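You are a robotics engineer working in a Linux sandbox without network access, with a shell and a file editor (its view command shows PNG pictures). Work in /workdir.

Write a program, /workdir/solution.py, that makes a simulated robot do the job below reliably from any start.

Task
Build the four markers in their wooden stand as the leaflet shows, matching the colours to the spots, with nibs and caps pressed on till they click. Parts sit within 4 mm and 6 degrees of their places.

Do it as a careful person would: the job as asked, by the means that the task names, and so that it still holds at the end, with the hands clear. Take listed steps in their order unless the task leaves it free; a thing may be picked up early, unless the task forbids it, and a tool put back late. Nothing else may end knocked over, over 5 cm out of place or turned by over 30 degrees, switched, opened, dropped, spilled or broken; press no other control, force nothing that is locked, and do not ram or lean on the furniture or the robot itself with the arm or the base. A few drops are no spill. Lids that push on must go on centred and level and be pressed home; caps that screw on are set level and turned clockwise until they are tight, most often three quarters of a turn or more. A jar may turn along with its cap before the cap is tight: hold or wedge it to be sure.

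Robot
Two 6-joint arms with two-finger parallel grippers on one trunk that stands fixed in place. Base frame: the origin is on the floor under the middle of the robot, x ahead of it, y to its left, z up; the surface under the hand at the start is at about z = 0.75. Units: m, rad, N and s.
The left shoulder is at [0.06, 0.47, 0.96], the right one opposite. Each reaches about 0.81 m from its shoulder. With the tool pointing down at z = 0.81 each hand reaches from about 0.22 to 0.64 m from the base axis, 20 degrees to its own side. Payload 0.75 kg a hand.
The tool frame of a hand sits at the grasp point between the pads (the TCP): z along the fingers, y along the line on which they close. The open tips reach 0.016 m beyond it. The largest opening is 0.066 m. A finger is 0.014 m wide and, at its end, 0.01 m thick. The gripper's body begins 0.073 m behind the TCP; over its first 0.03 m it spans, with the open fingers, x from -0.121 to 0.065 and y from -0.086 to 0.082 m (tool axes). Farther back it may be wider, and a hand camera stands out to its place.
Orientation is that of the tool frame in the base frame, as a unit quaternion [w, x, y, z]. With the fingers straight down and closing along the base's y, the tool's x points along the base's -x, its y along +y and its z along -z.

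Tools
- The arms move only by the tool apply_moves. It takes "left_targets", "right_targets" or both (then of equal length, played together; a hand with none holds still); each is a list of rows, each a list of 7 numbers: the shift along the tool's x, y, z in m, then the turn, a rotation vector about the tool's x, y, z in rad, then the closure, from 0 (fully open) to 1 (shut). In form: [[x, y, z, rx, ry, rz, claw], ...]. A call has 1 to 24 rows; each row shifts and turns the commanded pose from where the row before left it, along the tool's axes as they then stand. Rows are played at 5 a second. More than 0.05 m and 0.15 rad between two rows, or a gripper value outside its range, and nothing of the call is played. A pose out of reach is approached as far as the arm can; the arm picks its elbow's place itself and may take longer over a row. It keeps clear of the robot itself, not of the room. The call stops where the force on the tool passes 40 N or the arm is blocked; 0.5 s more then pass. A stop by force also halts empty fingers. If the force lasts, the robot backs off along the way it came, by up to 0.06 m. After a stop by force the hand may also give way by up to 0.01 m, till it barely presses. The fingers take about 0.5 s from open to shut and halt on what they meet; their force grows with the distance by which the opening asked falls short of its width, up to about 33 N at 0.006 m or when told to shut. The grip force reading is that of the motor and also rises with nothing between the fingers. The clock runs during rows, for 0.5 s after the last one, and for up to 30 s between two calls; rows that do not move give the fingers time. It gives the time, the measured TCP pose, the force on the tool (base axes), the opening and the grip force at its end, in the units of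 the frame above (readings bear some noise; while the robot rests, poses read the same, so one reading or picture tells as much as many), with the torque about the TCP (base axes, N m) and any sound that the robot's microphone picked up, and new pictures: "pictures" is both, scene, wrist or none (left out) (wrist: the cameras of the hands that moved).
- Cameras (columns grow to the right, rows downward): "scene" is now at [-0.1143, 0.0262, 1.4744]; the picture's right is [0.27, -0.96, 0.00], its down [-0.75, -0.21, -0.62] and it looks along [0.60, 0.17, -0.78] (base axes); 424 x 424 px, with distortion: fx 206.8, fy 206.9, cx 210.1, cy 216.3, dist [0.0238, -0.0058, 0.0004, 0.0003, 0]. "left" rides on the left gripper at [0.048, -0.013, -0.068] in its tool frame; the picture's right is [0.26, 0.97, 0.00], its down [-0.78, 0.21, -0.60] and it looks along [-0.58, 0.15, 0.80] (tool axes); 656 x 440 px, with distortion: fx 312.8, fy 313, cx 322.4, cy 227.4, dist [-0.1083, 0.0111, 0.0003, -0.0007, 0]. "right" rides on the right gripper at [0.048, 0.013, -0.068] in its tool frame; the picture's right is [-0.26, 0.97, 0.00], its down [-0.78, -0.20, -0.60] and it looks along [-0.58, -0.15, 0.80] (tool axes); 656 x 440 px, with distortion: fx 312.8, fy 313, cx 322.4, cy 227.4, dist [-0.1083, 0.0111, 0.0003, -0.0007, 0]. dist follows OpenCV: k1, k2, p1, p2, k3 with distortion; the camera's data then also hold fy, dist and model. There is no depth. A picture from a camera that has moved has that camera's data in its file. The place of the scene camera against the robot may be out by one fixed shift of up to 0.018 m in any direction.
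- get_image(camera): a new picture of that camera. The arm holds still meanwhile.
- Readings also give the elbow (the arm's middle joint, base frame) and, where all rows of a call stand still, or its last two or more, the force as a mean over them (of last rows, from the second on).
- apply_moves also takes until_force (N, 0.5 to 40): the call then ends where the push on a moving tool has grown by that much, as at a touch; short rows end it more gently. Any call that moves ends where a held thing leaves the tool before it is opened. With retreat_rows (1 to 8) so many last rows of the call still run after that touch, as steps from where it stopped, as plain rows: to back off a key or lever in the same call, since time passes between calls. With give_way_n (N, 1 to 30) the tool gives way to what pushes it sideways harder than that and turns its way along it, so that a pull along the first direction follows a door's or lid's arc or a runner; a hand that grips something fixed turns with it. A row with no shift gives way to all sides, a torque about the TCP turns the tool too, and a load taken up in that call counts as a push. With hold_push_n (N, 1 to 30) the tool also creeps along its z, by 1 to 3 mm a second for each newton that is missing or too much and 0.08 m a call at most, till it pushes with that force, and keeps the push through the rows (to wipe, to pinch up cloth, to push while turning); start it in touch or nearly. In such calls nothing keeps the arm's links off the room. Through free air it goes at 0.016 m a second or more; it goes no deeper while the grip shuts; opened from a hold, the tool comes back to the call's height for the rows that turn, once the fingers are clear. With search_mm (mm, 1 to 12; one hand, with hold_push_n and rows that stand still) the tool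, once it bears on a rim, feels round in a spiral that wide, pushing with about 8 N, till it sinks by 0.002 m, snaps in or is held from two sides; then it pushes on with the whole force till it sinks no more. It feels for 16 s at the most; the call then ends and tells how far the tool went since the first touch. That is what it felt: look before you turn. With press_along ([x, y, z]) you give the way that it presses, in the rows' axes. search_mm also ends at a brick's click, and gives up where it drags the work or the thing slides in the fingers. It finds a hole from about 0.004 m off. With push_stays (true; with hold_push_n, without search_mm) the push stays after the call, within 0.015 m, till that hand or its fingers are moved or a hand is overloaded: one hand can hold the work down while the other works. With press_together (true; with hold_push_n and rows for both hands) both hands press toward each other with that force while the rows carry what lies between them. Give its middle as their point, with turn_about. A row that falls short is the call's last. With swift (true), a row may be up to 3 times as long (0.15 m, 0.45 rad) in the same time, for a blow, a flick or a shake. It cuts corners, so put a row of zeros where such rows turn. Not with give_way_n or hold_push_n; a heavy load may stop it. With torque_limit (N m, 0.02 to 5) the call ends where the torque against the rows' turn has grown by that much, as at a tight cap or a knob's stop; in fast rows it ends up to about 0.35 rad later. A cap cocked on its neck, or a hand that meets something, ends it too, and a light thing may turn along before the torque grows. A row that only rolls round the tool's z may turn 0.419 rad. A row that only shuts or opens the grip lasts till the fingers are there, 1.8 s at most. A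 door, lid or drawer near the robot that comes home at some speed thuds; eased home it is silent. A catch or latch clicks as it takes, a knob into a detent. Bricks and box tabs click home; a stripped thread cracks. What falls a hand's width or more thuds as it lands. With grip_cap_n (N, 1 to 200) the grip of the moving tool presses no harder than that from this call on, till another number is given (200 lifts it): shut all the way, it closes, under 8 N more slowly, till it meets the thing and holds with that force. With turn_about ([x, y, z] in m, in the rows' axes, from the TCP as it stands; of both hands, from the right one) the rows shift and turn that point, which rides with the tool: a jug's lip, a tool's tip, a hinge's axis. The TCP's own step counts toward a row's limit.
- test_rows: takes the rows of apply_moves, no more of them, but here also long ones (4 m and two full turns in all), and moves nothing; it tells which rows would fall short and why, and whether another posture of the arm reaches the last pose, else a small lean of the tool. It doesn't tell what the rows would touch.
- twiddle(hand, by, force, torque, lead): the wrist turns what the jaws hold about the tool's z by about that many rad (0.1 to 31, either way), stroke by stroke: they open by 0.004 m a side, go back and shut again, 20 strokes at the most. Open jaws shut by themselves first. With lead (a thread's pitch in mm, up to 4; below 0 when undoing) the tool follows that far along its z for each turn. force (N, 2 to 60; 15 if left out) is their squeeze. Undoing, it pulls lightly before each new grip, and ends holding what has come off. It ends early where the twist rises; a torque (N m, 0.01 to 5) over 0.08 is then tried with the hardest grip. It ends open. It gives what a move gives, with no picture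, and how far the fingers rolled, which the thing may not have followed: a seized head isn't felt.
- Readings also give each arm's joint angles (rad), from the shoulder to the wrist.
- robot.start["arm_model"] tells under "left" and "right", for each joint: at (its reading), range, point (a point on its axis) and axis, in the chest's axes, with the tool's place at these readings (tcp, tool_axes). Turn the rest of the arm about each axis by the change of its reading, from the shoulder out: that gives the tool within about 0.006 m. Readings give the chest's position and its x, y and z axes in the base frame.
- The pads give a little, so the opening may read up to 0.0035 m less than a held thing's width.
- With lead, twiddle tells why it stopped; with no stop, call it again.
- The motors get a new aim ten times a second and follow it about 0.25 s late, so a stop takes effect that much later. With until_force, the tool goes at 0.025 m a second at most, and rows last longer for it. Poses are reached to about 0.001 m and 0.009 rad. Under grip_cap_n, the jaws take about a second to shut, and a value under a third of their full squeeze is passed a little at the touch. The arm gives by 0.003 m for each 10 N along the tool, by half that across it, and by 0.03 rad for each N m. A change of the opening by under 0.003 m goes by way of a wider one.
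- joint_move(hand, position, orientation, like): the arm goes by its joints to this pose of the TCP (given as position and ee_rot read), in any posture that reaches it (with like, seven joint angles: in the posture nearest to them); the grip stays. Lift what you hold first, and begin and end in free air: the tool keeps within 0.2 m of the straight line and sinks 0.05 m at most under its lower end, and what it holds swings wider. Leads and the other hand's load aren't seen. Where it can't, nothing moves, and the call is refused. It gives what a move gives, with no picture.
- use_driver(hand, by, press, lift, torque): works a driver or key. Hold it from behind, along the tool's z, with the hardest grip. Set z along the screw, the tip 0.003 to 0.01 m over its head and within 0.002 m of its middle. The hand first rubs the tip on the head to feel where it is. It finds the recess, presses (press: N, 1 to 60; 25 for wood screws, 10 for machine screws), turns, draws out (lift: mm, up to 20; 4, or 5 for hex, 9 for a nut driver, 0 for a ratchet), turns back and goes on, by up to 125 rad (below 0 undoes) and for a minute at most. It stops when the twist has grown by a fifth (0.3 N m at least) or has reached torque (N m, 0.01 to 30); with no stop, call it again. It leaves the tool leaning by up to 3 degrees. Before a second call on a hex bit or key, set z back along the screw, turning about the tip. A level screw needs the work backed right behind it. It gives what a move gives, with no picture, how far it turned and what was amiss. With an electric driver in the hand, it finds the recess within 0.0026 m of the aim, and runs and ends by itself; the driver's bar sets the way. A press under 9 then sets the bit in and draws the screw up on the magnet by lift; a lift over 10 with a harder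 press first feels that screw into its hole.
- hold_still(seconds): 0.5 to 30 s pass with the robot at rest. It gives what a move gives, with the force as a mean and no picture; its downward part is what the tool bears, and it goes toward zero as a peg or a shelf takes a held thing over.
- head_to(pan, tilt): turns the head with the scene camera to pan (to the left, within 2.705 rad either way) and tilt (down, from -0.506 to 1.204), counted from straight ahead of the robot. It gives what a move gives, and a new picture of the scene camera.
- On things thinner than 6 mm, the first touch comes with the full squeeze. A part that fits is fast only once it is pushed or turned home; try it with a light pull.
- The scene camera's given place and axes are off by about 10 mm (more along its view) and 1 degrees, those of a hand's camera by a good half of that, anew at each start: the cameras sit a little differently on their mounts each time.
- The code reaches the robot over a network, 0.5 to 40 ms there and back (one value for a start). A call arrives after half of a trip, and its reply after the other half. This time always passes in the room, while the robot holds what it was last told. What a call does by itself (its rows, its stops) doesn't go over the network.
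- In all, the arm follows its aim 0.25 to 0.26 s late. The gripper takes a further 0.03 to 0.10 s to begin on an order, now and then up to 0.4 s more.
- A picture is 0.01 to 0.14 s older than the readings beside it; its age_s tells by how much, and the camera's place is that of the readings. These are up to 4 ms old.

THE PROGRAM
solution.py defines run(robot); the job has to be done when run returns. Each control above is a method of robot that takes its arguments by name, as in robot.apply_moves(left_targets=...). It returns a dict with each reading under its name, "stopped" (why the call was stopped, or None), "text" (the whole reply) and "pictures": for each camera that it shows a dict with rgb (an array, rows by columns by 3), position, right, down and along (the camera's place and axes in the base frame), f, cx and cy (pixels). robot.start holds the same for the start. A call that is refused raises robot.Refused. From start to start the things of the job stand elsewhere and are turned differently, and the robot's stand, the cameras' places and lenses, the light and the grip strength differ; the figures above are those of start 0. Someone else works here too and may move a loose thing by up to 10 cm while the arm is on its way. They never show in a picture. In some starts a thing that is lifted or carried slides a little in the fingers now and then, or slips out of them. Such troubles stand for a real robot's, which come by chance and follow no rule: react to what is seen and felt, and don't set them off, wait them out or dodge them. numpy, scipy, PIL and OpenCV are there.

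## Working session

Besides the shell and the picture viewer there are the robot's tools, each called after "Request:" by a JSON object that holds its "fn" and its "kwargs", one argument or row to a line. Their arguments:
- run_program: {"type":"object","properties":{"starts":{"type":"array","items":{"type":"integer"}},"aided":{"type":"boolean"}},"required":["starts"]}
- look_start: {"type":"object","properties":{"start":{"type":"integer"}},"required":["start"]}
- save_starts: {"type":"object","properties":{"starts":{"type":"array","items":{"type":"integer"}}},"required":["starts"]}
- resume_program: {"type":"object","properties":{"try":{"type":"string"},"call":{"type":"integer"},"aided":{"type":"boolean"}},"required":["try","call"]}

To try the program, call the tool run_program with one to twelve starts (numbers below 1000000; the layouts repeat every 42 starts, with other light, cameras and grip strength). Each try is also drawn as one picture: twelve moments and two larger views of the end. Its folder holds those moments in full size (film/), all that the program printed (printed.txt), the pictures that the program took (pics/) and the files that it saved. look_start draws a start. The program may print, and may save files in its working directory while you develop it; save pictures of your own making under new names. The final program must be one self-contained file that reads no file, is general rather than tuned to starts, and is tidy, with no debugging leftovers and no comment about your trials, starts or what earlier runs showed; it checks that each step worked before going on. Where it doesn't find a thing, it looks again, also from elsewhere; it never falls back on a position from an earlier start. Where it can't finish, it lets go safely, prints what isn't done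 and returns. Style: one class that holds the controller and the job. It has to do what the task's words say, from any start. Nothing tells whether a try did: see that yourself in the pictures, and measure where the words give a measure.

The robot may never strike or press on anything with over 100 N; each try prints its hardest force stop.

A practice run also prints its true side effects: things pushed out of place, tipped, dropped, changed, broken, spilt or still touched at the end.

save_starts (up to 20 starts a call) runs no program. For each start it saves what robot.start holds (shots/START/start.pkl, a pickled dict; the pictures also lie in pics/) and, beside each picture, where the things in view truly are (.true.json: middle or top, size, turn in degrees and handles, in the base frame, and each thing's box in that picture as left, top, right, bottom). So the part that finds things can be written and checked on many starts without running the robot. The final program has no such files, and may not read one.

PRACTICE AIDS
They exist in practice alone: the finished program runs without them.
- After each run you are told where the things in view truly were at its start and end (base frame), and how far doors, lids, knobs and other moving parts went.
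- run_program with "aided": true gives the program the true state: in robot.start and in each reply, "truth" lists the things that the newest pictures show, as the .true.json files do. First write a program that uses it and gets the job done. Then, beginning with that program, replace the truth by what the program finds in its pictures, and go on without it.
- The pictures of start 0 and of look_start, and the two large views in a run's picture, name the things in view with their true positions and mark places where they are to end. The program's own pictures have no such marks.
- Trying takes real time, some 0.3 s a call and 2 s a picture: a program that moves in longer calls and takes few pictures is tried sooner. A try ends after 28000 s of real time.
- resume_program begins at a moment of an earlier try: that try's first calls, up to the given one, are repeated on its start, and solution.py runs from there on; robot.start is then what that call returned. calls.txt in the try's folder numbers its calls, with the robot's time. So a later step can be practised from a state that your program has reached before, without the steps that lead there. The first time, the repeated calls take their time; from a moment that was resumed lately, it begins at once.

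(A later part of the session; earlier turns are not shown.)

```bash
cd /workdir; cat src/a_head.py
```

```text
"""Builds the four markers of the kit in their wooden stand.

One Kalman filter holds the errors of both arms and their cameras and the pose of every thing of
the kit. It is fed by fitting the outlines of the things to the pictures of the hand cameras.
The arms are steered joint by joint, allowing for their sag and play.
"""
import math
from functools import cache
from itertools import permutations, product
from types import SimpleNamespace

import cv2
import numpy as np
from numpy.linalg import inv, norm, solve
from scipy.spatial.transform import Rotation

MM, DEG = 1e-3, np.pi / 180
TABLE = 0.75
UP = np.array([0.0, 0.0, 1.0])


class Record(SimpleNamespace):
    """Named values; records are the same only if they are one and the same."""
    __eq__, __ne__, __hash__ = object.__eq__, object.__ne__, object.__hash__


# ---------------------------------------------------------------------------------- rigid motions


def turn(vector):
    """The rotation matrix of a rotation vector."""
    angle = math.hypot(*vector)
    x, y, z = (float(part) / (angle or 1) for part in vector)
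    s, c = math.sin(angle), math.cos(angle)
    k = 1 - c
    return np.array([[c + k * x * x, k * x * y - s * z, k * x * z + s * y],
                     [k * x * y + s * z, c + k * y * y, k * y * z - s * x],
                     [k * x * z - s * y, k * y * z + s * x, c + k * z * z]])


def pose(position=(0, 0, 0), axes=np.eye(3)):
    T = np.zeros((4, 4))
    T[:3, :3], T[:3, 3], T[3, 3] = axes, position, 1
    return T


def motion(step):
    """The pose made by a shift and a rotation vector."""
    return pose(step[:3], turn(step[3:]))


def step_between(A, B):
    """Shift and rotation vector from pose A to pose B, in the axes of A."""
    T = inv(A) @ B
    return np.r_[T[:3, 3], Rotation.from_matrix(T[:3, :3]).as_rotvec()]


def upright(position=(0, 0, 0), yaw=0.0):
    return pose(position, turn(UP * yaw))


def raised(T, height):
    return pose(UP * height) @ T


def yaw_of(T):
    return np.arctan2(T[1, 0] - T[0, 1], T[0, 0] + T[1, 1])


def apply(T, points):
    """Points in the base of one pose, or of each of a stack of poses."""
    moved = np.asarray(points) @ np.swapaxes(T[..., :3, :3], -1, -2)
    return moved + (T[:3, 3] if T.ndim == 2 else T[..., None, :3, 3])


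def adjoint(T):
    R = T[:3, :3]
    return np.block([[R, np.cross(T[:3, 3], R.T).T], [np.zeros((3, 3)), R]])


def tool_axes(yaw, tilt):
    """Fingers down, swung forward by tilt with the camera below them, then turned by yaw."""
    return turn(UP * yaw) @ turn([0, np.pi - tilt, 0])


def ramp(x, zero, one):
    return np.clip((x - zero) / (one - zero), 0, 1)


# --------------------------------------------------------------------------------------- the arms

SHOULDER = {"left": np.array([0.06, 0.47, 0.96]), "right": np.array([0.06, -0.47, 0.96])}
JOINT_SIGNS = {"left": np.array([-1, 1, 1, -1, 1, -1]), "right": np.ones(6)}
CAMERA_MOUNT = {"left": [0.0474, -0.0127, -0.0682, -0.5438, -0.4179, 1.2641],
                "right": [0.0474, 0.0127, -0.0682, -0.4481, -0.5825, 1.7593]}
JOINT_RANGE = np.array([[-3.05, -1.81, 0.035, -3.05, -1.83, -3.05],
                        [3.05, 1.22, 3.1, 3.05, 2.19, 3.05]])
JOINT_AXES = np.eye(3)[[2, 1, 1, 2, 1, 2]]
UPPER_ARM, FOREARM, HAND = np.array([0.06, 0, 0.3]), 0.3, 0.1997
FULL_OPENING = 0.066
DRIFT = np.array([1.2, 1.2, 1.5, 2, 2, 2]) * 1e-3


def chain(side, q):
    """The tool's pose, each joint's axis and a point on it, and the weight's lever about it."""
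    R, place, axes, points = np.eye(3), SHOULDER[side], [], []
    for axis, angle, link in zip(JOINT_AXES, q, (0 * UP, UPPER_ARM, FOREARM * UP, 0 * UP, 0 * UP, HAND * UP)):
        R = R @ turn(axis * angle)
        axes.append(R @ axis)
        points.append(place)
        place = place + R @ link
    axes, points = np.array(axes), np.array(points)
    masses = ((1.2, points[2], 2), (1.0, points[3], 3), (0.9, place - 0.1 * R[:, 2] - 0.01 * R[:, 0], 6))
    levers = sum(kg * (at - points) * (np.arange(6) < joints)[:, None] for kg, at, joints in masses)
    load = levers[:, 0] * axes[:, 1] - levers[:, 1] * axes[:, 0]
    return Record(T=pose(place, R), axes=axes, points=points, load=load)


def joints_for(side, T, near=np.zeros(6)):
    """The joint angles for tool poses, in the wrist posture closest to near; NaN out of reach."""
    x, y, z = np.moveaxis(T[..., :3, 3] - HAND * T[..., :3, 2] - SHOULDER[side], -1, 0)
    upper, kink = norm(UPPER_ARM), np.arctan2(UPPER_ARM[0], UPPER_ARM[2])
    cosine = (x * x + y * y + z * z - upper ** 2 - FOREARM ** 2) / (2 * upper * FOREARM)
    elbow, waist = np.arccos(np.where(abs(cosine) < 1, cosine, np.nan)), np.arctan2(y, x)
    lean = np.arctan2(np.hypot(x, y), z) - np.arctan2(FOREARM * np.sin(elbow), upper + FOREARM * cosine)
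    sin, cos, sin0, cos0 = np.sin(lean + elbow), np.cos(lean + elbow), np.sin(waist), np.cos(waist)
    forearm = np.stack([cos * cos0, cos * sin0, -sin, -sin0, cos0, 0 * sin, sin * cos0, sin * sin0, cos], -1)
    M = np.moveaxis(forearm.reshape(*T.shape[:-2], 3, 3) @ T[..., :3, :3], (-2, -1), (0, 1))
    one, other = (np.stack([waist, lean - kink, elbow + kink, np.arctan2(s * M[1, 2], s * M[0, 2]),
                            s * np.arccos(np.clip(M[2, 2], -1, 1)), np.arctan2(s * M[2, 1], -s * M[2, 0])], -1)
                  for s in (1, -1))
    return np.where((norm(one - near, axis=-1) <= norm(other - near, axis=-1))[..., None], one, other)


def joint_lag(load, heading):
    """How far each joint comes to rest beyond its command: sag by weight, less friction."""
    sag = np.array([0, 1.5, 0, 0, -1, 0]) + np.array([0, 22, 8, 100, 75, 0]) * load
    friction = np.array([2.7, 7.5, 5.5, 4, 4, 5.5]) + np.array([0, 12, 3.5, 25, 25, 0]) * abs(load)
    return (sag - heading * friction) * 1e-3


# ----------------------------------------------------------------------------------------- shapes

ORANGE, PURPLE, GREEN, BLUE, VIVID, WOOD, DARK, WHITE, OWN, SHADE = range(10)
COLOUR_NAMES = ("orange", "purple", "green", "blue")
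AROUND = np.array([[np.cos(a), np.sin(a)] for a in (np.arange(32) + 0.5) * np.pi / 16])


def ring(z, half_x, half_y=None, corner=None):
    """A rounded rectangle at height z, or a circle."""
    half_y, corner = half_y or half_x, corner or half_x
    outline = np.sign(AROUND) * [half_x - corner, half_y - corner] + 1.002 * corner * AROUND
    return np.c_[outline, np.full(len(AROUND), z)]


def edge_samples(start, end, normals, colours):
    """Rows of point, direction, the normals and colours of the faces on both sides, and length."""
    length = norm(end - start)
    count = int(np.ceil(length / (3 * MM)))
    return [[*(start + (k + 0.5) / count * (end - start)), *(end - start) / length,
             *normals[0], *normals[1], *colours, length / count] for k in range(count)]


def loft(*levels):
    """A shape through outlines in mm, each given with the colour of the faces above it."""
    V = np.array([outline for outline, _ in levels], float) * MM
    colours = [levels[0][1]] + [colour for _, colour in levels]
    before = np.roll(V, 1, axis=1)
    sides = np.cross((V - before)[1:] + (V - before)[:-1], np.diff(V + before, axis=0))
    sides /= norm(sides, axis=2, keepdims=True)
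    flat = np.tile(UP, (1, V.shape[1], 1))
    N = np.concatenate([-flat, sides, flat])
    edges, solids = [], []
    for k, outline in enumerate(V):
        tall = k + 1 < len(V) and V[k + 1, 0, 2] - outline[0, 2] > 1.5 * MM
        for j, corner in enumerate(outline):
            edges += edge_samples(before[k, j], corner, N[k:k + 2, j], colours[k:k + 2])
            if tall:
                edges += edge_samples(V[k + 1, j], corner, N[k + 1, [j, (j + 1) % len(outline)]],
                                      2 * [colours[k + 1]])
        if tall:
            walls = np.c_[sides[k], np.sum(sides[k] * outline, 1)][::1 if len(outline) < 8 else 2]
            solids.append(np.vstack([walls, [*UP, V[k + 1, 0, 2]], [*-UP, -outline[0, 2]]]))
    low, high = V.min((0, 1)), V.max((0, 1))
    return Record(edges=np.array(edges), solids=solids, middle=(low + high) / 2, radius=norm(high - low) / 2)


def wooden_block(half_x, half_y, height):
    """Its sides merge with their shadow, so only the outline of its top is fitted."""
    return loft((ring(0, half_x, half_y, 3.3), SHADE), (ring(height - 0.4, half_x, half_y, 3.3), WOOD),
                (ring(height, half_x - 0.4, half_y - 0.4, 2.9), WOOD))


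def stand_shape():
    shape = wooden_block(110, 37.5, 36)
    square = np.array([[1, 1, 0], [1, -1, 0], [-1, -1, 0], [-1, 1, 0]]) * HOLE_SIZE * MM
    for places, rim, colours in ((SPOTS, ring(0.1, 8.95) * MM, (WOOD, VIVID)), (HOLES, square, (SHADE, WOOD))):
        for place, (start, end) in product(places, zip(np.roll(rim, 1, axis=0), rim)):
            shape.edges = np.vstack([shape.edges, edge_samples(place + start, place + end, (UP, UP), colours)])
    return shape


def finger_shape(sign):
    """A finger with its tip on y = 0; only the flanks near the tip are exact enough to be fitted."""
    levels = []
    for z, back, front, inner, outer in FINGER_SECTIONS:
        corners = np.array([[front, inner, z], [front, outer, z], [back, outer, z], [back, inner, z]])
        levels.append(((corners * [1, sign, 1])[::sign], DARK))
    shape = loft(*levels)
    shape.edges = shape.edges[shape.edges[:, 2] > -18 * MM]
    return shape


def palm_shape():
    return loft((ring(-260, 38, 38, 10), DARK), (ring(-140, 38, 38, 10), DARK),
                (ring(-140, 95, 87, 60) - [27, 0, 0], DARK), (ring(-73, 95, 87, 60) - [27, 0, 0], DARK))


HOLE_SIZE = 10.5
FINGER_SECTIONS = ((-68, -28, 30, 4, 26), (-48, -26, 32, 4.5, 26), (-34, -20, 17.5, 4.7, 23),
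                   (-19, -14.0, 14.0, 3.25, 16.3), (15, -2.0, 7.9, 0, 1.5))
SPOTS = np.array([[x, -21.5, 36] for x in (-81, -27, 27, 81)]) * MM
HOLES = np.array([[x, 8, 36] for x in (-81, -27, 27, 81)]) * MM
RACK_COLUMNS = np.array([-75, -25, 25, 75]) * MM
RACK_ROWS = {"cap": (-60 * MM, 20 * MM), "nib": (0, 20 * MM), "cartridge": (60 * MM, 5 * MM)}
SHAPES = {
    "stand": stand_shape(),
    "rack": wooden_block(79.8, 94.8, 24.7),
    "leaflet": loft((ring(0, 2, 213, 1), WHITE), (ring(312, 2, 213, 1), WHITE)),
    "barrel": loft((ring(0, 9.4, 9.4, 3.1), OWN), (ring(0.5, 9.9, 9.9, 3.6), OWN),
                   (ring(51.8, 9.9, 9.9, 3.6), WHITE), (ring(66, 9.9, 9.9, 3.6), OWN),
                   (ring(79.8, 9.9, 9.9, 3.6), OWN), (ring(79.8, 7.35), OWN), (ring(87, 7.35), OWN),
                   (ring(88, 6.35), OWN)),
    "cartridge": loft((ring(0, 3), OWN), (ring(1.9, 4.9), OWN), (ring(92.1, 4.9), OWN), (ring(94, 3), OWN)),
    "nib": loft((ring(0, 10.05), DARK), (ring(25.7, 10.05), DARK), (ring(25.7, 6.3), DARK), (ring(36, 6.3), DARK),
                (ring(44.2, 2.9), WHITE), (ring(49, 2.5), WHITE), (ring(54, 0.6), WHITE)),
    "cap": loft((ring(0, 9.9), OWN), (ring(36, 9.9), OWN), (ring(38, 7.9), OWN)),
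}

LENGTH = {"barrel": 88 * MM, "cartridge": 94 * MM, "nib": 54 * MM, "cap": 38 * MM}
RADIUS = {"barrel": 10 * MM, "cartridge": 5 * MM, "nib": 10 * MM, "cap": 10 * MM}
COLOUR_BAND = {"barrel": 52 * MM, "cartridge": 94 * MM, "nib": 36 * MM, "cap": 38 * MM}


def probes(kind):
    """Points of a thing with the colour that they should show (weight > 0) or should not."""
    if kind == "stand":
        rows = [(*spot, VIVID, 4) for spot in SPOTS]
        rows += [(x * MM, y * MM, 36 * MM, WOOD, 1) for x in (-102, -54, 0, 54, 102) for y in (-25, 0, 25)]
        rows += [(x * MM, y * MM, 0, WOOD, -1) for x, y in product((-130, 0, 130), (-60, 0, 60)) if x or y]
    elif kind == "leaflet":
        rows = [(0, y * MM, z * MM, WHITE, 1) for y in range(-200, 201, 40) for z in (14, 24)]
        rows += [(0, y * MM, z * MM, WHITE, -1) for y in range(-200, 201, 40) for z in (-4, -14)]
        rows += [(0, sign * y * MM, z * MM, WHITE, weight) for sign in (-1, 1) for z in (20, 60)
                 for y, weight in ((180, 1), (205, 1), (222, -1), (245, -1))]
    elif kind == "rack":
        rows = [(RACK_ROWS[part][0], y, z * MM, colour, 3) for y in RACK_COLUMNS for part, z, colour in
                (("cap", 48, VIVID), ("nib", 42, DARK), ("cartridge", 65, VIVID))]
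        rows += [(x * MM, y * MM, 25 * MM, WOOD, 1) for x in (-70, -30, 30) for y in (-50, 0, 50)]
    else:
        band, wide = COLOUR_BAND[kind], RADIUS[kind] + 7 * MM
        rows = [(0, 0, z, OWN, 2) for z in np.linspace(0.12, 0.88, 5) * band]
        rows += [(x, 0, z, OWN, -1) for x in (-wide, wide) for z in (0.2 * band, 0.8 * band)]
        rows += {"barrel": [(0, 0, 59 * MM, WHITE, 2), (0, 0, 75 * MM, OWN, 2)],
                 "nib": [(0, 0, 48 * MM, WHITE, 2)]}.get(kind, [])
    return np.array(rows)


def laid(kind, middle, yaw):
    """The pose of a part that lies with its middle at a point."""
    return upright(middle, yaw) @ motion([0, 0, 0, np.pi / 2, 0, 0]) @ pose(-LENGTH[kind] / 2 * UP)


def top_of(part):
    return max(apply(part.T, [0 * UP, LENGTH[part.kind] * UP])[:, 2]) + RADIUS[part.kind] * (abs(part.T[2, 2]) < 0.5)


def name_of(thing):
    return f"{COLOUR_NAMES[thing.colour]} {thing.kind}" if thing.colour < VIVID else thing.kind


def seat_pose(seat):
    return seat.parent.T @ seat.base if seat.parent else seat.base


def part_balls(kind):
    radius = RADIUS[kind]
    return np.array([(0, 0, z, radius) for z in np.linspace(radius, LENGTH[kind] - radius, 7)])


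@cache
def gripper_balls(side, opening):
    """Balls (x, y, z, radius) in the tool's frame that cover the hand."""
    sections, balls = np.array(FINGER_SECTIONS, float), []
    for z in (11, 5, -2, -10, -19, -30, -42, -55):
        back, front, inner, outer = (np.interp(z, sections[:, 0], sections[:, k]) for k in range(1, 5))
        radius = max(5, (outer - inner) / 2)
        balls += [(x, sign * (opening / MM / 2 + inner + radius), z, radius)
                  for x in (back + radius, (back + front) / 2, front - radius) for sign in (1, -1)]
    camera_y = -14 if side == "left" else 14
    balls += [(52, camera_y, -76, 16), (32, camera_y, -84, 10)]
    balls += [(x, y, -93, 20) for x in (-8, 8) for y in range(-66, 67, 22)]
    balls += [(x, y, -116, 19) for x in (-104, -86) for y in (-8, 8)] + [(-55, 0, -118, 18)]
    balls += [(0, 0, z, 36) for z in (-130, -165, -200)]
    return np.array(balls) * MM


# --------------------------------------------------------------------------------------- pictures


def make_view(picture):
    """A picture with its lens and, for each pixel, how well it fits each colour."""
    image = cv2.GaussianBlur(picture["rgb"].astype(np.float32) / 255, (0, 0), 0.6)
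    hue, sat, val = cv2.split(cv2.cvtColor(image, cv2.COLOR_RGB2HSV))

    def near(centre, width):
        return ramp(abs((hue - centre + 180) % 360 - 180), width + 8, width) * ramp(val, 0.08, 0.16)

    # The mat is a paler blue than the blue parts, and bright light washes all colours out.
    bluish = (near(208, 16) > 0.5) & (sat > 0.08) & (val > 0.45)
    mat = np.median(sat[bluish]) if bluish.sum() > 8000 else 0.25
    rich = sat + 0.08 * ramp(val, 0.9, 1)
    shaded = 0.4 * near(270, 65) * ramp(val, 0.5, 0.4)
    redder = np.clip(27 + 5 * ramp(val, 0.98, 1) - hue, -9, 6) / 60
    maps = [near(20, 13) * ramp(rich + redder, 0.45, 0.55),
            np.maximum(near(297, 36) * ramp(rich, 0.2, 0.3), shaded), near(96, 24) * ramp(rich, 0.3, 0.42),
            np.maximum(near(219, 14) * ramp(sat, mat + 0.08, mat + 0.18), shaded)]
    maps += [np.max(maps, 0), near(40, 20) * ramp(rich, 0.08, 0.16) * ramp(sat, 0.65, 0.55),
             ramp(val, 0.62, 0.45) * ramp(sat * val, 0.18, 0.11), ramp(sat, 0.35, 0.18) * ramp(val, 0.35, 0.5)]
    lens = np.array([[picture["f"], 0, picture["cx"]], [0, picture["fy"], picture["cy"]], [0, 0, 1]])
    return Record(image=image, maps=np.array(maps, np.float32), lens=lens, dist=np.array(picture["dist"], float))


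def project(view, points):
    """Pixels of points given in the camera's axes."""
    x, y = np.moveaxis(points[..., :2] / np.maximum(points[..., 2:], MM), -1, 0)
    r2 = np.minimum(x * x + y * y, 3.5)
    k1, k2, p1, p2, k3 = view.dist
    gain = 1 + r2 * (k1 + r2 * (k2 + r2 * k3))
    bent = np.stack([x * gain + 2 * p1 * x * y + p2 * (r2 + 2 * x * x),
                     y * gain + 2 * p2 * x * y + p1 * (r2 + 2 * y * y)], -1)
    return bent * np.diag(view.lens)[:2] + view.lens[:2, 2]


def in_picture(view, pixels):
    return np.all((pixels > 4) & (pixels < np.array(view.image.shape[1::-1]) - 5), axis=-1)


def on_level(view, eye, pixels, z):
    """Where the rays of the pixels from the camera pose eye meet the height z."""
    flat = cv2.undistortPoints(np.array(pixels, float).reshape(-1, 1, 2), view.lens, view.dist)[:, 0]
    rays = np.c_[flat, np.ones(len(flat))] @ eye[:3, :3].T
    return eye[:3, 3] + rays * ((z - eye[2, 3]) / np.minimum(rays[:, 2:], -0.01))


def sample(image, pixels):
    return cv2.remap(image, pixels.astype(np.float32), None, cv2.INTER_LINEAR, borderMode=cv2.BORDER_REPLICATE)


def blobs(view, colour):
    """The pixels of each patch of a colour."""
    _, labels, stats, _ = cv2.connectedComponentsWithStats((view.maps[colour] > 0.5).astype(np.uint8))
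    patches = []
    for label, (x, y, width, height, area) in enumerate(stats):
        if label and area >= 15:
            patches.append(np.argwhere(labels[y:y + height, x:x + width] == label)[:, ::-1] + [x, y])
    return patches


def hidden(eye, points, things):
    """Which points the things hide from the place eye."""
    covered = np.zeros(len(points), bool)
    rays = points - eye
    for thing in things:
        middle = apply(thing.T, thing.shape.middle) - eye
        along = np.clip(rays @ middle / np.sum(rays * rays, 1), 0, 1)
        close = np.flatnonzero(~covered & (norm(along[:, None] * rays - middle, axis=1) < thing.shape.radius))
        if not len(close):
            continue
        start, ways = (eye - thing.T[:3, 3]) @ thing.T[:3, :3], rays[close] @ thing.T[:3, :3]
        for walls in thing.shape.solids:
            rate = ways @ walls[:, :3].T + 1e-12
            reach = (walls[:, 3] - 0.4 * MM - walls[:, :3] @ start) / rate
            enter = np.where(rate < 0, reach, 0).max(1, initial=0)
            covered[close] |= enter < np.where(rate > 0, reach, 1).min(1, initial=1)
    return covered


def visible_edges(view, eye, thing, things):
    """The outline of a thing as the camera at pose eye should see it."""
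    E, seen = thing.shape.edges, inv(eye) @ thing.T
    sight = inv(seen)[:3, 3] - E[:, :3]
    sight /= norm(sight, axis=1, keepdims=True)
    first, second = np.sum(sight * E[:, 6:9], 1), np.sum(sight * E[:, 9:12], 1)
    rim = (first > 0) != (second > 0)
    border = (first > 0.1) & (second > 0.1) & (E[:, 12] != E[:, 13])
    flipped = np.where(rim, second > 0, np.isin(E[:, 13], (OWN, VIVID)) | np.isin(E[:, 12], (WHITE, SHADE)))
    colours = np.where(flipped, E[:, 13], E[:, 12]).astype(int)
    keep = np.flatnonzero((rim | border) & (colours != SHADE))
    points = apply(seen, E[keep, :3])
    keep = keep[(points[:, 2] > 0.5 * norm(points[:, :2], axis=1)) & in_picture(view, project(view, points))]
    keep = keep[~hidden(eye[:3, 3], apply(thing.T, E[keep, :3]), things)]
    E, flipped, colours = E[keep], flipped[keep], colours[keep]
    pixels = project(view, apply(seen, E[:, :3]))
    tangents = (project(view, apply(seen, E[:, :3] + 1e-4 * E[:, 3:6])) - pixels) * 1e4
    scale = norm(tangents, axis=1) + 1e-9
    return Record(points=E[:, :3], pixels=pixels, length=scale * E[:, 14],
                  normals=tangents[:, ::-1] * [1, -1] * (np.where(flipped, -1, 1) / scale)[:, None],
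                  colours=np.where(colours == OWN, thing.colour, colours))


def group_edges(view, eye, group, things):
    """The outlines of several things as one, in the axes of the first."""
    members = [visible_edges(view, eye, thing, things) for thing in group]
    for edges, thing in zip(members, group):
        edges.points = apply(inv(group[0].T) @ thing.T, edges.points)
    return Record(**{key: np.concatenate([vars(edges)[key] for edges in members]) for key in vars(members[0])})


def find_edges(view, edges, reach):
    """Adds, for each outline point, the four best steps of colour across it within reach pixels."""
    offsets = np.arange(-reach - 3, reach + 3.1, 0.5)
    across = edges.pixels[:, None] + offsets[:, None] * edges.normals[:, None]
    along = (edges.normals[:, ::-1] * [1, -1])[:, None]
    profile = sum(sample(view.image, across + k * along) for k in (-1, 0, 1)) / 3
    slope = norm(profile[:, 2:] - profile[:, :-2], axis=2)
    fit = np.zeros(across.shape[:2])
    for colour in set(edges.colours):
        fit[edges.colours == colour] = sample(view.maps[colour], across[edges.colours == colour])
    before, peak, after = slope[:, 4:-6], slope[:, 5:-5], slope[:, 6:-4]
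    bright = profile.max(2) + 0.01
    alike = np.where(edges.colours[:, None] == WOOD, ramp(bright[:, 10:-2] / bright[:, 2:-10], 0.75, 0.92), 1)
    score = (((peak >= before) & (peak > after)) * peak ** 2 / (peak ** 2 + 0.04 ** 2)
             * (0.03 + 0.97 * fit[:, 2:-10]) * (1 - 0.85 * fit[:, 10:-2] * alike))
    where = offsets[6:-6] + np.clip(0.25 * (before - after) / np.minimum(before - 2 * peak + after, -1e-9), -1, 1)
    best = np.argsort(-score, axis=1)[:, :4]
    edges.found, edges.score = np.take_along_axis(where, best, 1), np.take_along_axis(score, best, 1)


def edge_errors(view, seen, edges, blur):
    """Distance to the found edges, its weight, and its change with a step of the thing."""
    points = apply(seen, edges.points)
    pixels = project(view, points)
    gain = np.stack([np.sum((project(view, points + 1e-5 * axis) - pixels) * edges.normals, 1) * 1e5
                     for axis in seen[:3, :3].T], 1)
    errors = edges.found - np.sum((pixels - edges.pixels) * edges.normals, 1)[:, None]
    weights = edges.score * np.exp(-0.5 * (errors / blur) ** 2)
    total = weights.sum(1)
    return (np.sum(weights * errors, 1) / (total + 1e-9), total / (total + 0.1),
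            np.c_[gain, np.cross(edges.points, gain)])
```

```bash
cd /workdir; cat src/b_filter.py src/c_see.py
```

```text
GOOD_FIT, SURE_FIT = 0.5, 0.62


def spread(shift, tilt, lift=None, spin=None):
    """Standard deviations of a pose, from mm and degrees."""
    return np.r_[np.array([shift, shift, shift if lift is None else lift]) * MM,
                 np.array([tilt, tilt, tilt if spin is None else spin]) * DEG]


# How exactly parts sit in their seats.
IN_RACK, IN_STAND, ON_BARREL = spread(0.4, 0.6, 0.1, 0), spread(0.4, 0.15, 0.3, 1), spread(0.2, 0.1, 0.4, 0)

# Ways to hold a part: tilt of the fingers against its axis in degrees, then height on the part and
# distance beyond the TCP in mm.
GRIPS = {
    "barrel": [*product((60, 70, 80, 90), (46, 58, 69), [8]), *product((20, 35, 50), [69], [2])],
    "cartridge": [*product((15, 25, 35, 45, 55), (70, 84), [2]), *product((60, 75, 90), [66], [13])],
    "nib": [*product((15, 25, 35, 45, 55), [23], [2]), *product((60, 75), [17], [8])],
    "cap": [*product((15, 25, 35, 45, 55), [25], [2]), *product((60, 75), [22], [8])],
}
DROPS = {"barrel": (0, 8, 16), "cartridge": (18, 28, 42), "nib": (0,), "cap": (0,)}
LIFT = {"barrel": 45 * MM, "cartridge": 30 * MM, "nib": 25 * MM, "cap": 25 * MM}
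# Height of each part's lower end in a finished marker, and of the first thing that it can meet.
SEATS = {"barrel": (8 * MM, 36 * MM), "cartridge": (8 * MM, 88 * MM), "nib": (80 * MM, 102 * MM),
         "cap": (105.7 * MM, 134 * MM)}


class Setback(Exception):
    """A step that did not work out."""


class MarkerBuilder:
    def __init__(self, robot):
        self.robot, self.reply, self.clicks = robot, robot.start, 0
        self.forget()

    def forget(self):
        """Starts with no knowledge but the last readings."""
        self.state, self.covariance = np.zeros(0), np.zeros((0, 0))
        self.frames, self.parts, self.calibrated = [], [], False
        self.mat = self.stand = self.rack = self.tray = self.leaflet = self.hole_colours = None
        self.arms = [self.add_arm(side) for side in SHOULDER]
        self.read(self.reply)
        for arm in self.arms:
            arm.command = self.command_for(arm, arm.q)

    # ---------------------------------------------------------------------------------- the filter

    def add_slots(self, deviations):
        slots = len(self.state) + np.arange(len(deviations))
        self.state = np.pad(self.state, (0, len(slots)))
        self.covariance = np.pad(self.covariance, (0, len(slots)))
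        self.covariance[slots, slots] = np.square(deviations)
        return slots

    def add_frame(self, kind, parent, base, deviations, shape=None, colour=VIVID):
        frame = Record(kind=kind, parent=parent, base=base, slots=self.add_slots(deviations), T=None,
                       shape=shape, colour=colour, lost=False, seen=None)
        self.frames.append(frame)
        return frame

    def add_arm(self, side):
        arm = Record(kind="arm", side=side, parent=None, shape=None, held=None, T=None, q=np.zeros(6),
                     command=None, heading=np.zeros(6), trim=np.zeros((2, 6)), opening=FULL_OPENING,
                     offsets=self.add_slots([0.02, 0.015, 0.015, 0.04, 0.04, 0.06]),
                     flex=self.add_slots([0, 0.006, 0.012, 0.05, 0.05, 0]), drift=self.add_slots(DRIFT))
        self.frames.append(arm)
        arm.camera = self.add_frame("camera", arm, motion(CAMERA_MOUNT[side]), spread(3.6, 0.3, 6, 0.4))
        arm.fingers = [self.add_frame("finger", arm, pose(), spread(0.15, 0.1), finger_shape(sign), DARK)
                       for sign in (1, -1)]
        arm.palm = self.add_frame("palm", arm, pose(), np.zeros(6), palm_shape())
        return arm

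    def joint_error(self, arm, load):
        """True joint angles less their readings."""
        return self.state[arm.offsets] + self.state[arm.flex] * load + self.state[arm.drift]

    def refresh(self):
        """Works out every frame's pose T in the base frame."""
        def locate(frame):
            if frame.T is None:
                step = self.state[frame.slots]
                frame.T = frame.base @ motion(step) if step.any() else frame.base.copy()
                if frame.parent:
                    frame.T = locate(frame.parent) @ frame.T
            return frame.T

        for frame in self.frames:
            frame.T = None
        for arm in self.arms:
            arm.chain = chain(arm.side, arm.q + self.joint_error(arm, arm.load))
            arm.T = arm.chain.T
        for frame in self.frames:
            locate(frame)

    def sensitivity(self, frame):
        """The twist of a frame, about the base's origin, for each entry of the state."""
        if frame is None:
            return np.zeros((6, len(self.state)))
        J = self.sensitivity(frame.parent)
        if frame.kind == "arm":
            screws = np.c_[np.cross(frame.chain.points, frame.chain.axes), frame.chain.axes].T
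            J[:, frame.offsets], J[:, frame.drift], J[:, frame.flex] = screws, screws, screws * frame.load
        else:
            J[:, frame.slots] = adjoint(frame.T)
        return J

    def relative_sensitivity(self, frame, other):
        return adjoint(inv(frame.T)) @ (self.sensitivity(frame) - self.sensitivity(other))

    def absorb(self, H, information):
        """Shrinks the covariance by a measurement that the state has already followed."""
        PH = self.covariance @ H.T
        self.covariance -= PH @ solve(np.eye(len(H)) + information @ H @ PH, information) @ PH.T
        self.covariance = (self.covariance + self.covariance.T) / 2
        for frame in self.frames:
            if frame.kind != "arm":
                frame.base = frame.base @ motion(self.state[frame.slots])
                self.state[frame.slots] = 0

    def loosen(self, thing, deviations, axes=None):
        """Allows for a thing having moved, along its own axes or the given ones."""
        M = np.eye(6) if axes is None else np.kron(np.eye(2), thing.T[:3, :3].T @ axes)
        self.covariance[np.ix_(thing.slots, thing.slots)] += M @ np.diag(np.square(deviations)) @ M.T

    def put(self, thing, parent, base, deviations, axes=None):
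        """Forgets where a thing was and sets it anew on a parent frame."""
        thing.parent, thing.base, thing.lost = parent, base, False
        self.covariance[thing.slots, :] = self.covariance[:, thing.slots] = 0
        self.refresh()
        self.loosen(thing, deviations, axes)

    def read(self, reply):
        """Takes in the readings; the errors that no model explains fade as a joint travels."""
        self.reply = reply
        self.clicks += any(word in str(reply.get("heard")) for word in ("snap", "click"))
        for arm in self.arms:
            q = np.delete(reply[arm.side + "_joint angles"], 2) * JOINT_SIGNS[arm.side]
            kept = np.exp(-abs(q - arm.q) / 0.3 - 0.1 * (abs(q - arm.q) > 1e-3))
            self.state[arm.drift] *= kept
            self.covariance[arm.drift, :] *= kept[:, None]
            self.covariance[:, arm.drift] *= kept
            self.covariance[arm.drift, arm.drift] += (1 - kept ** 2) * DRIFT ** 2
            arm.q, arm.load, arm.width = q, chain(arm.side, q).load, reply[arm.side + "_width"]
            for finger, sign in zip(arm.fingers, (1, -1)):
                finger.base[1, 3] += sign * (arm.width - getattr(finger, "width", 0)) / 2
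                finger.width = arm.width
        self.refresh()

    # -------------------------------------------------------------------------------------- seeing

    def solids(self):
        return [frame for frame in self.frames if frame.shape and not frame.lost]

    def doubt(self, thing, camera):
        """The standard deviation, across the line of sight, of where a camera expects a thing."""
        H, sight = self.relative_sensitivity(thing, camera)[:3], (inv(thing.T) @ camera.T)[:3, 3]
        H = np.cross(sight / norm(sight), H.T).T
        return np.sqrt(np.linalg.eigvalsh(H @ self.covariance @ H.T)[-1])

    def match(self, view, thing, least=GOOD_FIT, guess=None):
        """Fits a thing's outline to a picture, from a guessed pose if given, and keeps a good fit.

        Returns the share of the outline that was found, or None if too little of it is in view.
        """
        camera, before = view.camera, self.state.copy()
        screens = [solid for solid in self.solids() if solid is not camera.parent.palm]
        blur, share = None, None
        if guess is not None:
            H = self.relative_sensitivity(thing, camera)
            PH = self.covariance @ H.T
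            self.state = before + PH @ solve(H @ PH + np.diag(spread(1, 1) ** 2), step_between(thing.T, guess))
            self.refresh()
            blur = 20
        while blur is None or blur > 0.8:
            # While the search is wide, the parts that a thing bears help to hold it on course.
            borne = [part for part in self.parts if part.parent is thing and (blur or 0) > 5]
            edges = group_edges(view, camera.T, [thing, *borne], screens)
            if edges.length.sum() < 40:
                share = None
                break
            H = self.relative_sensitivity(thing, camera)
            PH = self.covariance @ H.T
            S = H @ PH
            if blur is None:
                edges.found = edges.score = np.zeros((len(edges.points), 1))
                J = edge_errors(view, inv(camera.T) @ thing.T, edges, 1)[2]
                blur = np.clip(3 * np.sqrt(np.percentile(np.sum(J @ S * J, 1), 85)), 3, 26)
                continue
            blur = max(blur / 2, 0.8)
            find_edges(view, edges, int(2.5 * blur) + 2)
            for _ in range(3):
                error, weight, J = edge_errors(view, inv(camera.T) @ thing.T, edges, blur)
                share = np.average(weight, weights=edges.length)
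                weight = weight * np.minimum(edges.length / 6, 1) / blur ** 2
                # The outline may look wider or narrower as a whole, and no model is exact.
                common = J.T @ weight / (weight.sum() + 1 / 0.25 ** 2)
                A = J.T @ (J * weight[:, None]) - np.outer(common, J.T @ weight)
                b = J.T @ (weight * error) - common * (weight @ error)
                damping = inv(np.eye(6) + A * spread(0.1, 0.05) ** 2)
                A, b = damping @ A, damping @ b
                dual = solve(np.eye(6) + A @ S, b + A @ H @ (self.state - before))
                self.state = before + PH @ dual
                self.refresh()
        if share is not None and dual @ S @ dual > 30:
            share = 0.0
        if share is not None and share >= least:
            self.absorb(H, A)
        else:
            self.state = before
            self.refresh()
        return share

    def picture(self, arm):
        view = make_view(self.robot.get_image(camera=arm.side)["pictures"][arm.side])
        view.camera = arm.camera
        return view

    def unsettle(self, thing, shift, angle):
        """Allows for a slide over the table, or between the pads, by mm and degrees."""
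        if thing.parent in self.arms:
            self.loosen(thing, np.array([shift * MM, 0, shift * MM, 0, angle * DEG, 0]), thing.parent.T[:3, :3])
        else:
            self.loosen(thing, spread(shift, 0, 0, angle), np.eye(3))

    def follow(self, view, thing):
        """Like match, but tries again with more leeway; False if the thing is not there."""
        if norm(thing.T[:3, 3] - view.camera.T[:3, 3]) > 0.48 or self.doubt(thing, view.camera) > 7 * MM:
            return None
        share = self.match(view, thing)
        if share is None or share >= GOOD_FIT:
            return share and True
        if thing is not self.rack and thing.parent in (None, *self.arms):
            covariance = self.covariance.copy()
            self.unsettle(thing, 8, 8)
            if (self.match(view, thing, SURE_FIT) or 0) >= SURE_FIT:
                return True
            self.covariance = covariance
        return False if share < 0.3 else None

    def look(self, arm):
        """Takes a picture and corrects all that it shows. Each thing's seen tells the outcome."""
        view = self.picture(arm)
        for block in (self.rack, self.stand):
            block.seen = None if block.lost else self.follow(view, block)
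            if block.lost or block.seen is False or self.doubt(block, arm.camera) > 7 * MM:
                block.seen = self.find(view, block) or block.seen
        for part in self.parts:
            part.seen = None if part.lost else self.follow(view, part)
        view.eye = arm.camera.T
        return view

    def colour_at(self, view, points, colours):
        """How well the places show the colours; not a number where they cannot be seen."""
        local = apply(inv(view.camera.T), points)
        pixels = project(view, local)
        shown = in_picture(view, pixels) & (local[..., 2] > 0)
        shown[shown] = ~hidden(view.camera.T[:3, 3], points[shown], view.camera.parent.fingers)
        columns, rows = np.moveaxis(np.where(shown[..., None], pixels + 0.5, 0).astype(int), -1, 0)
        return np.where(shown, view.maps[colours, rows, columns], np.nan)

    def block_guesses(self, view, marks):
        """Poses of a block that put two of its marks on two coloured patches."""
        patches = [on_level(view, view.camera.T, patch, TABLE + marks[0, 2])
                   for colour in range(4) for patch in blobs(view, colour)]
        centres = [patch.mean(0) for patch in patches if np.ptp(patch, axis=0).max() < 0.06]
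        for (a, b), (m, n) in product(permutations(centres, 2), zip(marks, marks[1:])):
            if abs(norm(b - a) / norm(n - m) - 1) < 0.13:
                T = upright(yaw=np.arctan2(*(b - a)[1::-1]) - np.arctan2(*(n - m)[1::-1]))
                yield pose((a + b) / 2 - apply(T, (m + n) / 2), T[:3, :3])

    def part_guesses(self, view, part):
        """Poses of a part, lying or standing, on each patch of its colour."""
        middle = COLOUR_BAND[part.kind] / 2
        others = [other for other in self.parts if other is not part and not other.lost
                  and other.colour == part.colour]
        for patch in blobs(view, part.colour):
            centre = on_level(view, view.camera.T, patch, TABLE + RADIUS[part.kind] + 8 * MM).mean(0)
            if hidden(view.camera.T[:3, 3], centre[None], others)[0]:
                continue
            for yaw in np.arange(36) * 10 * DEG:
                yield upright(centre, yaw) @ motion([0, 0, 0, np.pi / 2, 0, 0]) @ pose(-middle * UP)
            centre = on_level(view, view.camera.T, patch, TABLE + middle).mean(0)
            yield pose(centre - middle * UP)

    def find(self, view, thing):
        """Searches a whole picture for a thing. It stays as it was if it is not found."""
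        if thing.kind == "stand":
            guesses = self.block_guesses(view, SPOTS)
        elif thing.kind == "rack":
            guesses = self.block_guesses(view, np.array([[RACK_ROWS["cap"][0], y, 45 * MM] for y in RACK_COLUMNS]))
        else:
            guesses = self.part_guesses(view, thing)
        guesses = np.array([T for T in guesses if self.within_kit(T[:3, 3])]).reshape(-1, 4, 4)
        marks = probes(thing.kind)
        colours = np.where(marks[:, 3] == OWN, thing.colour, marks[:, 3]).astype(int)
        if thing is self.stand and self.hole_colours:
            colours[:4] = self.hole_colours
        fits = self.colour_at(view, apply(guesses, marks[:, :3]), colours)
        scores = np.nansum((2 * fits - 1) * marks[:, 4], 1) / abs(marks[:, 4]).sum()
        shown = np.isfinite(fits[:, marks[:, 4] > 0]).mean(1) > 0.9
        likely = [k for k in np.argsort(-scores) if scores[k] > 0.5 and shown[k]][:4]
        kept = thing.parent, thing.base, thing.lost, self.covariance.copy()

        def attempt(k, anew, keep):
            if anew:
                lying = guesses[k][2, 2] < 0.5
                self.put(thing, None, guesses[k], spread(80, 1.5, 8, 20) if lying else spread(80, 0.05, 0.2, 20),
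                         np.eye(3))
            least = 0.83 - 0.3 * scores[k]
            return (self.match(view, thing, least if keep else np.inf, guesses[k]) or 0) - least

        ways = [] if thing.lost or thing in self.parts else [False]
        for anew in ways + [True] * (not ways or (thing is self.stand and self.calibrated)):
            if likely and attempt(max(likely, key=lambda k: attempt(k, anew, False)), anew, True) >= 0:
                return True
        thing.parent, thing.base, thing.lost, self.covariance = kept
        self.refresh()
        return False

    def find_mat(self, picture):
        """The corners of the kit's pale blue mat, roughly, from the head's picture."""
        view = make_view(picture)
        bright = view.image.max(2) > 0.5
        red, green, blue = cv2.split(view.image / np.median(view.image[bright], 0))
        bluish = cv2.morphologyEx((bright & (red < 0.88 * blue) & (green < blue) & (red < green)).astype(np.uint8),
                                  cv2.MORPH_OPEN, np.ones((3, 3)))
        eye = pose(picture["position"], np.c_[picture["right"], picture["down"], picture["along"]])
        points = on_level(view, eye, np.argwhere(bluish)[:, ::-1], TABLE)[:, :2] if bluish.any() else np.zeros((0, 2))
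        points = points[(points[:, 0] > 0.1) & (norm(points, axis=1) < 1)]
        return np.percentile(points, [2, 98], axis=0) if len(points) > 500 else None

    def within_kit(self, point):
        """Other kits lie to both sides, and the leaflet shows pictures of this one."""
        near_mat = np.all((point[:2] > self.mat[0] - 0.12) & (point[:2] < self.mat[1] + 0.06))
        return near_mat and (self.leaflet is None or apply(inv(self.leaflet.T), point)[0] < 0)

    def find_leaflet(self, views):
        """The leaflet leans behind the kit: a white board whose foot borders on mat or wood."""
        marks, best = probes("leaflet"), np.array([self.rack.T[0, 3] + 0.15, self.stand.T[1, 3], 0])
        for view in views:
            hsv = cv2.cvtColor(view.image, cv2.COLOR_RGB2HSV)
            view.paper = (1 - 2 * ramp(hsv[..., 1], 0.08, 0.16)) * (hsv[..., 2] > 0.35)
        for step, counts in (([12 * MM, 30 * MM, 3 * DEG], (9, 7, 4)), ([3 * MM, 8 * MM, 0.8 * DEG], (4, 4, 4))):
            places = best + np.array(list(product(*(range(-n, n + 1) for n in counts)))) * step
            poses = np.array([upright([x, y, TABLE], yaw) for x, y, yaw in places]) @ motion([0, 0, 0, 0, 0.53, 0])
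            points, score = apply(poses, marks[:, :3]), 0
            for view in views:
                pixels = project(view, apply(inv(view.eye), points))
                score += (sample(view.paper, pixels) * in_picture(view, pixels)) @ marks[:, 4]
            best = places[np.argmax(score)]
        self.leaflet = self.add_frame("leaflet", None, poses[np.argmax(score)], np.zeros(6), SHAPES["leaflet"])
        self.refresh()

    def read_colours(self, view, places):
        """Which of the four colours each of four places shows, or None if that is not clear."""
        fits = np.array([self.colour_at(view, places, colour) for colour in range(4)])
        order = max(permutations(range(4)), key=lambda order: np.nansum(fits[order, range(4)]))
        return order if np.sum(fits[order, range(4)] > 0.4) >= 3 else None
```

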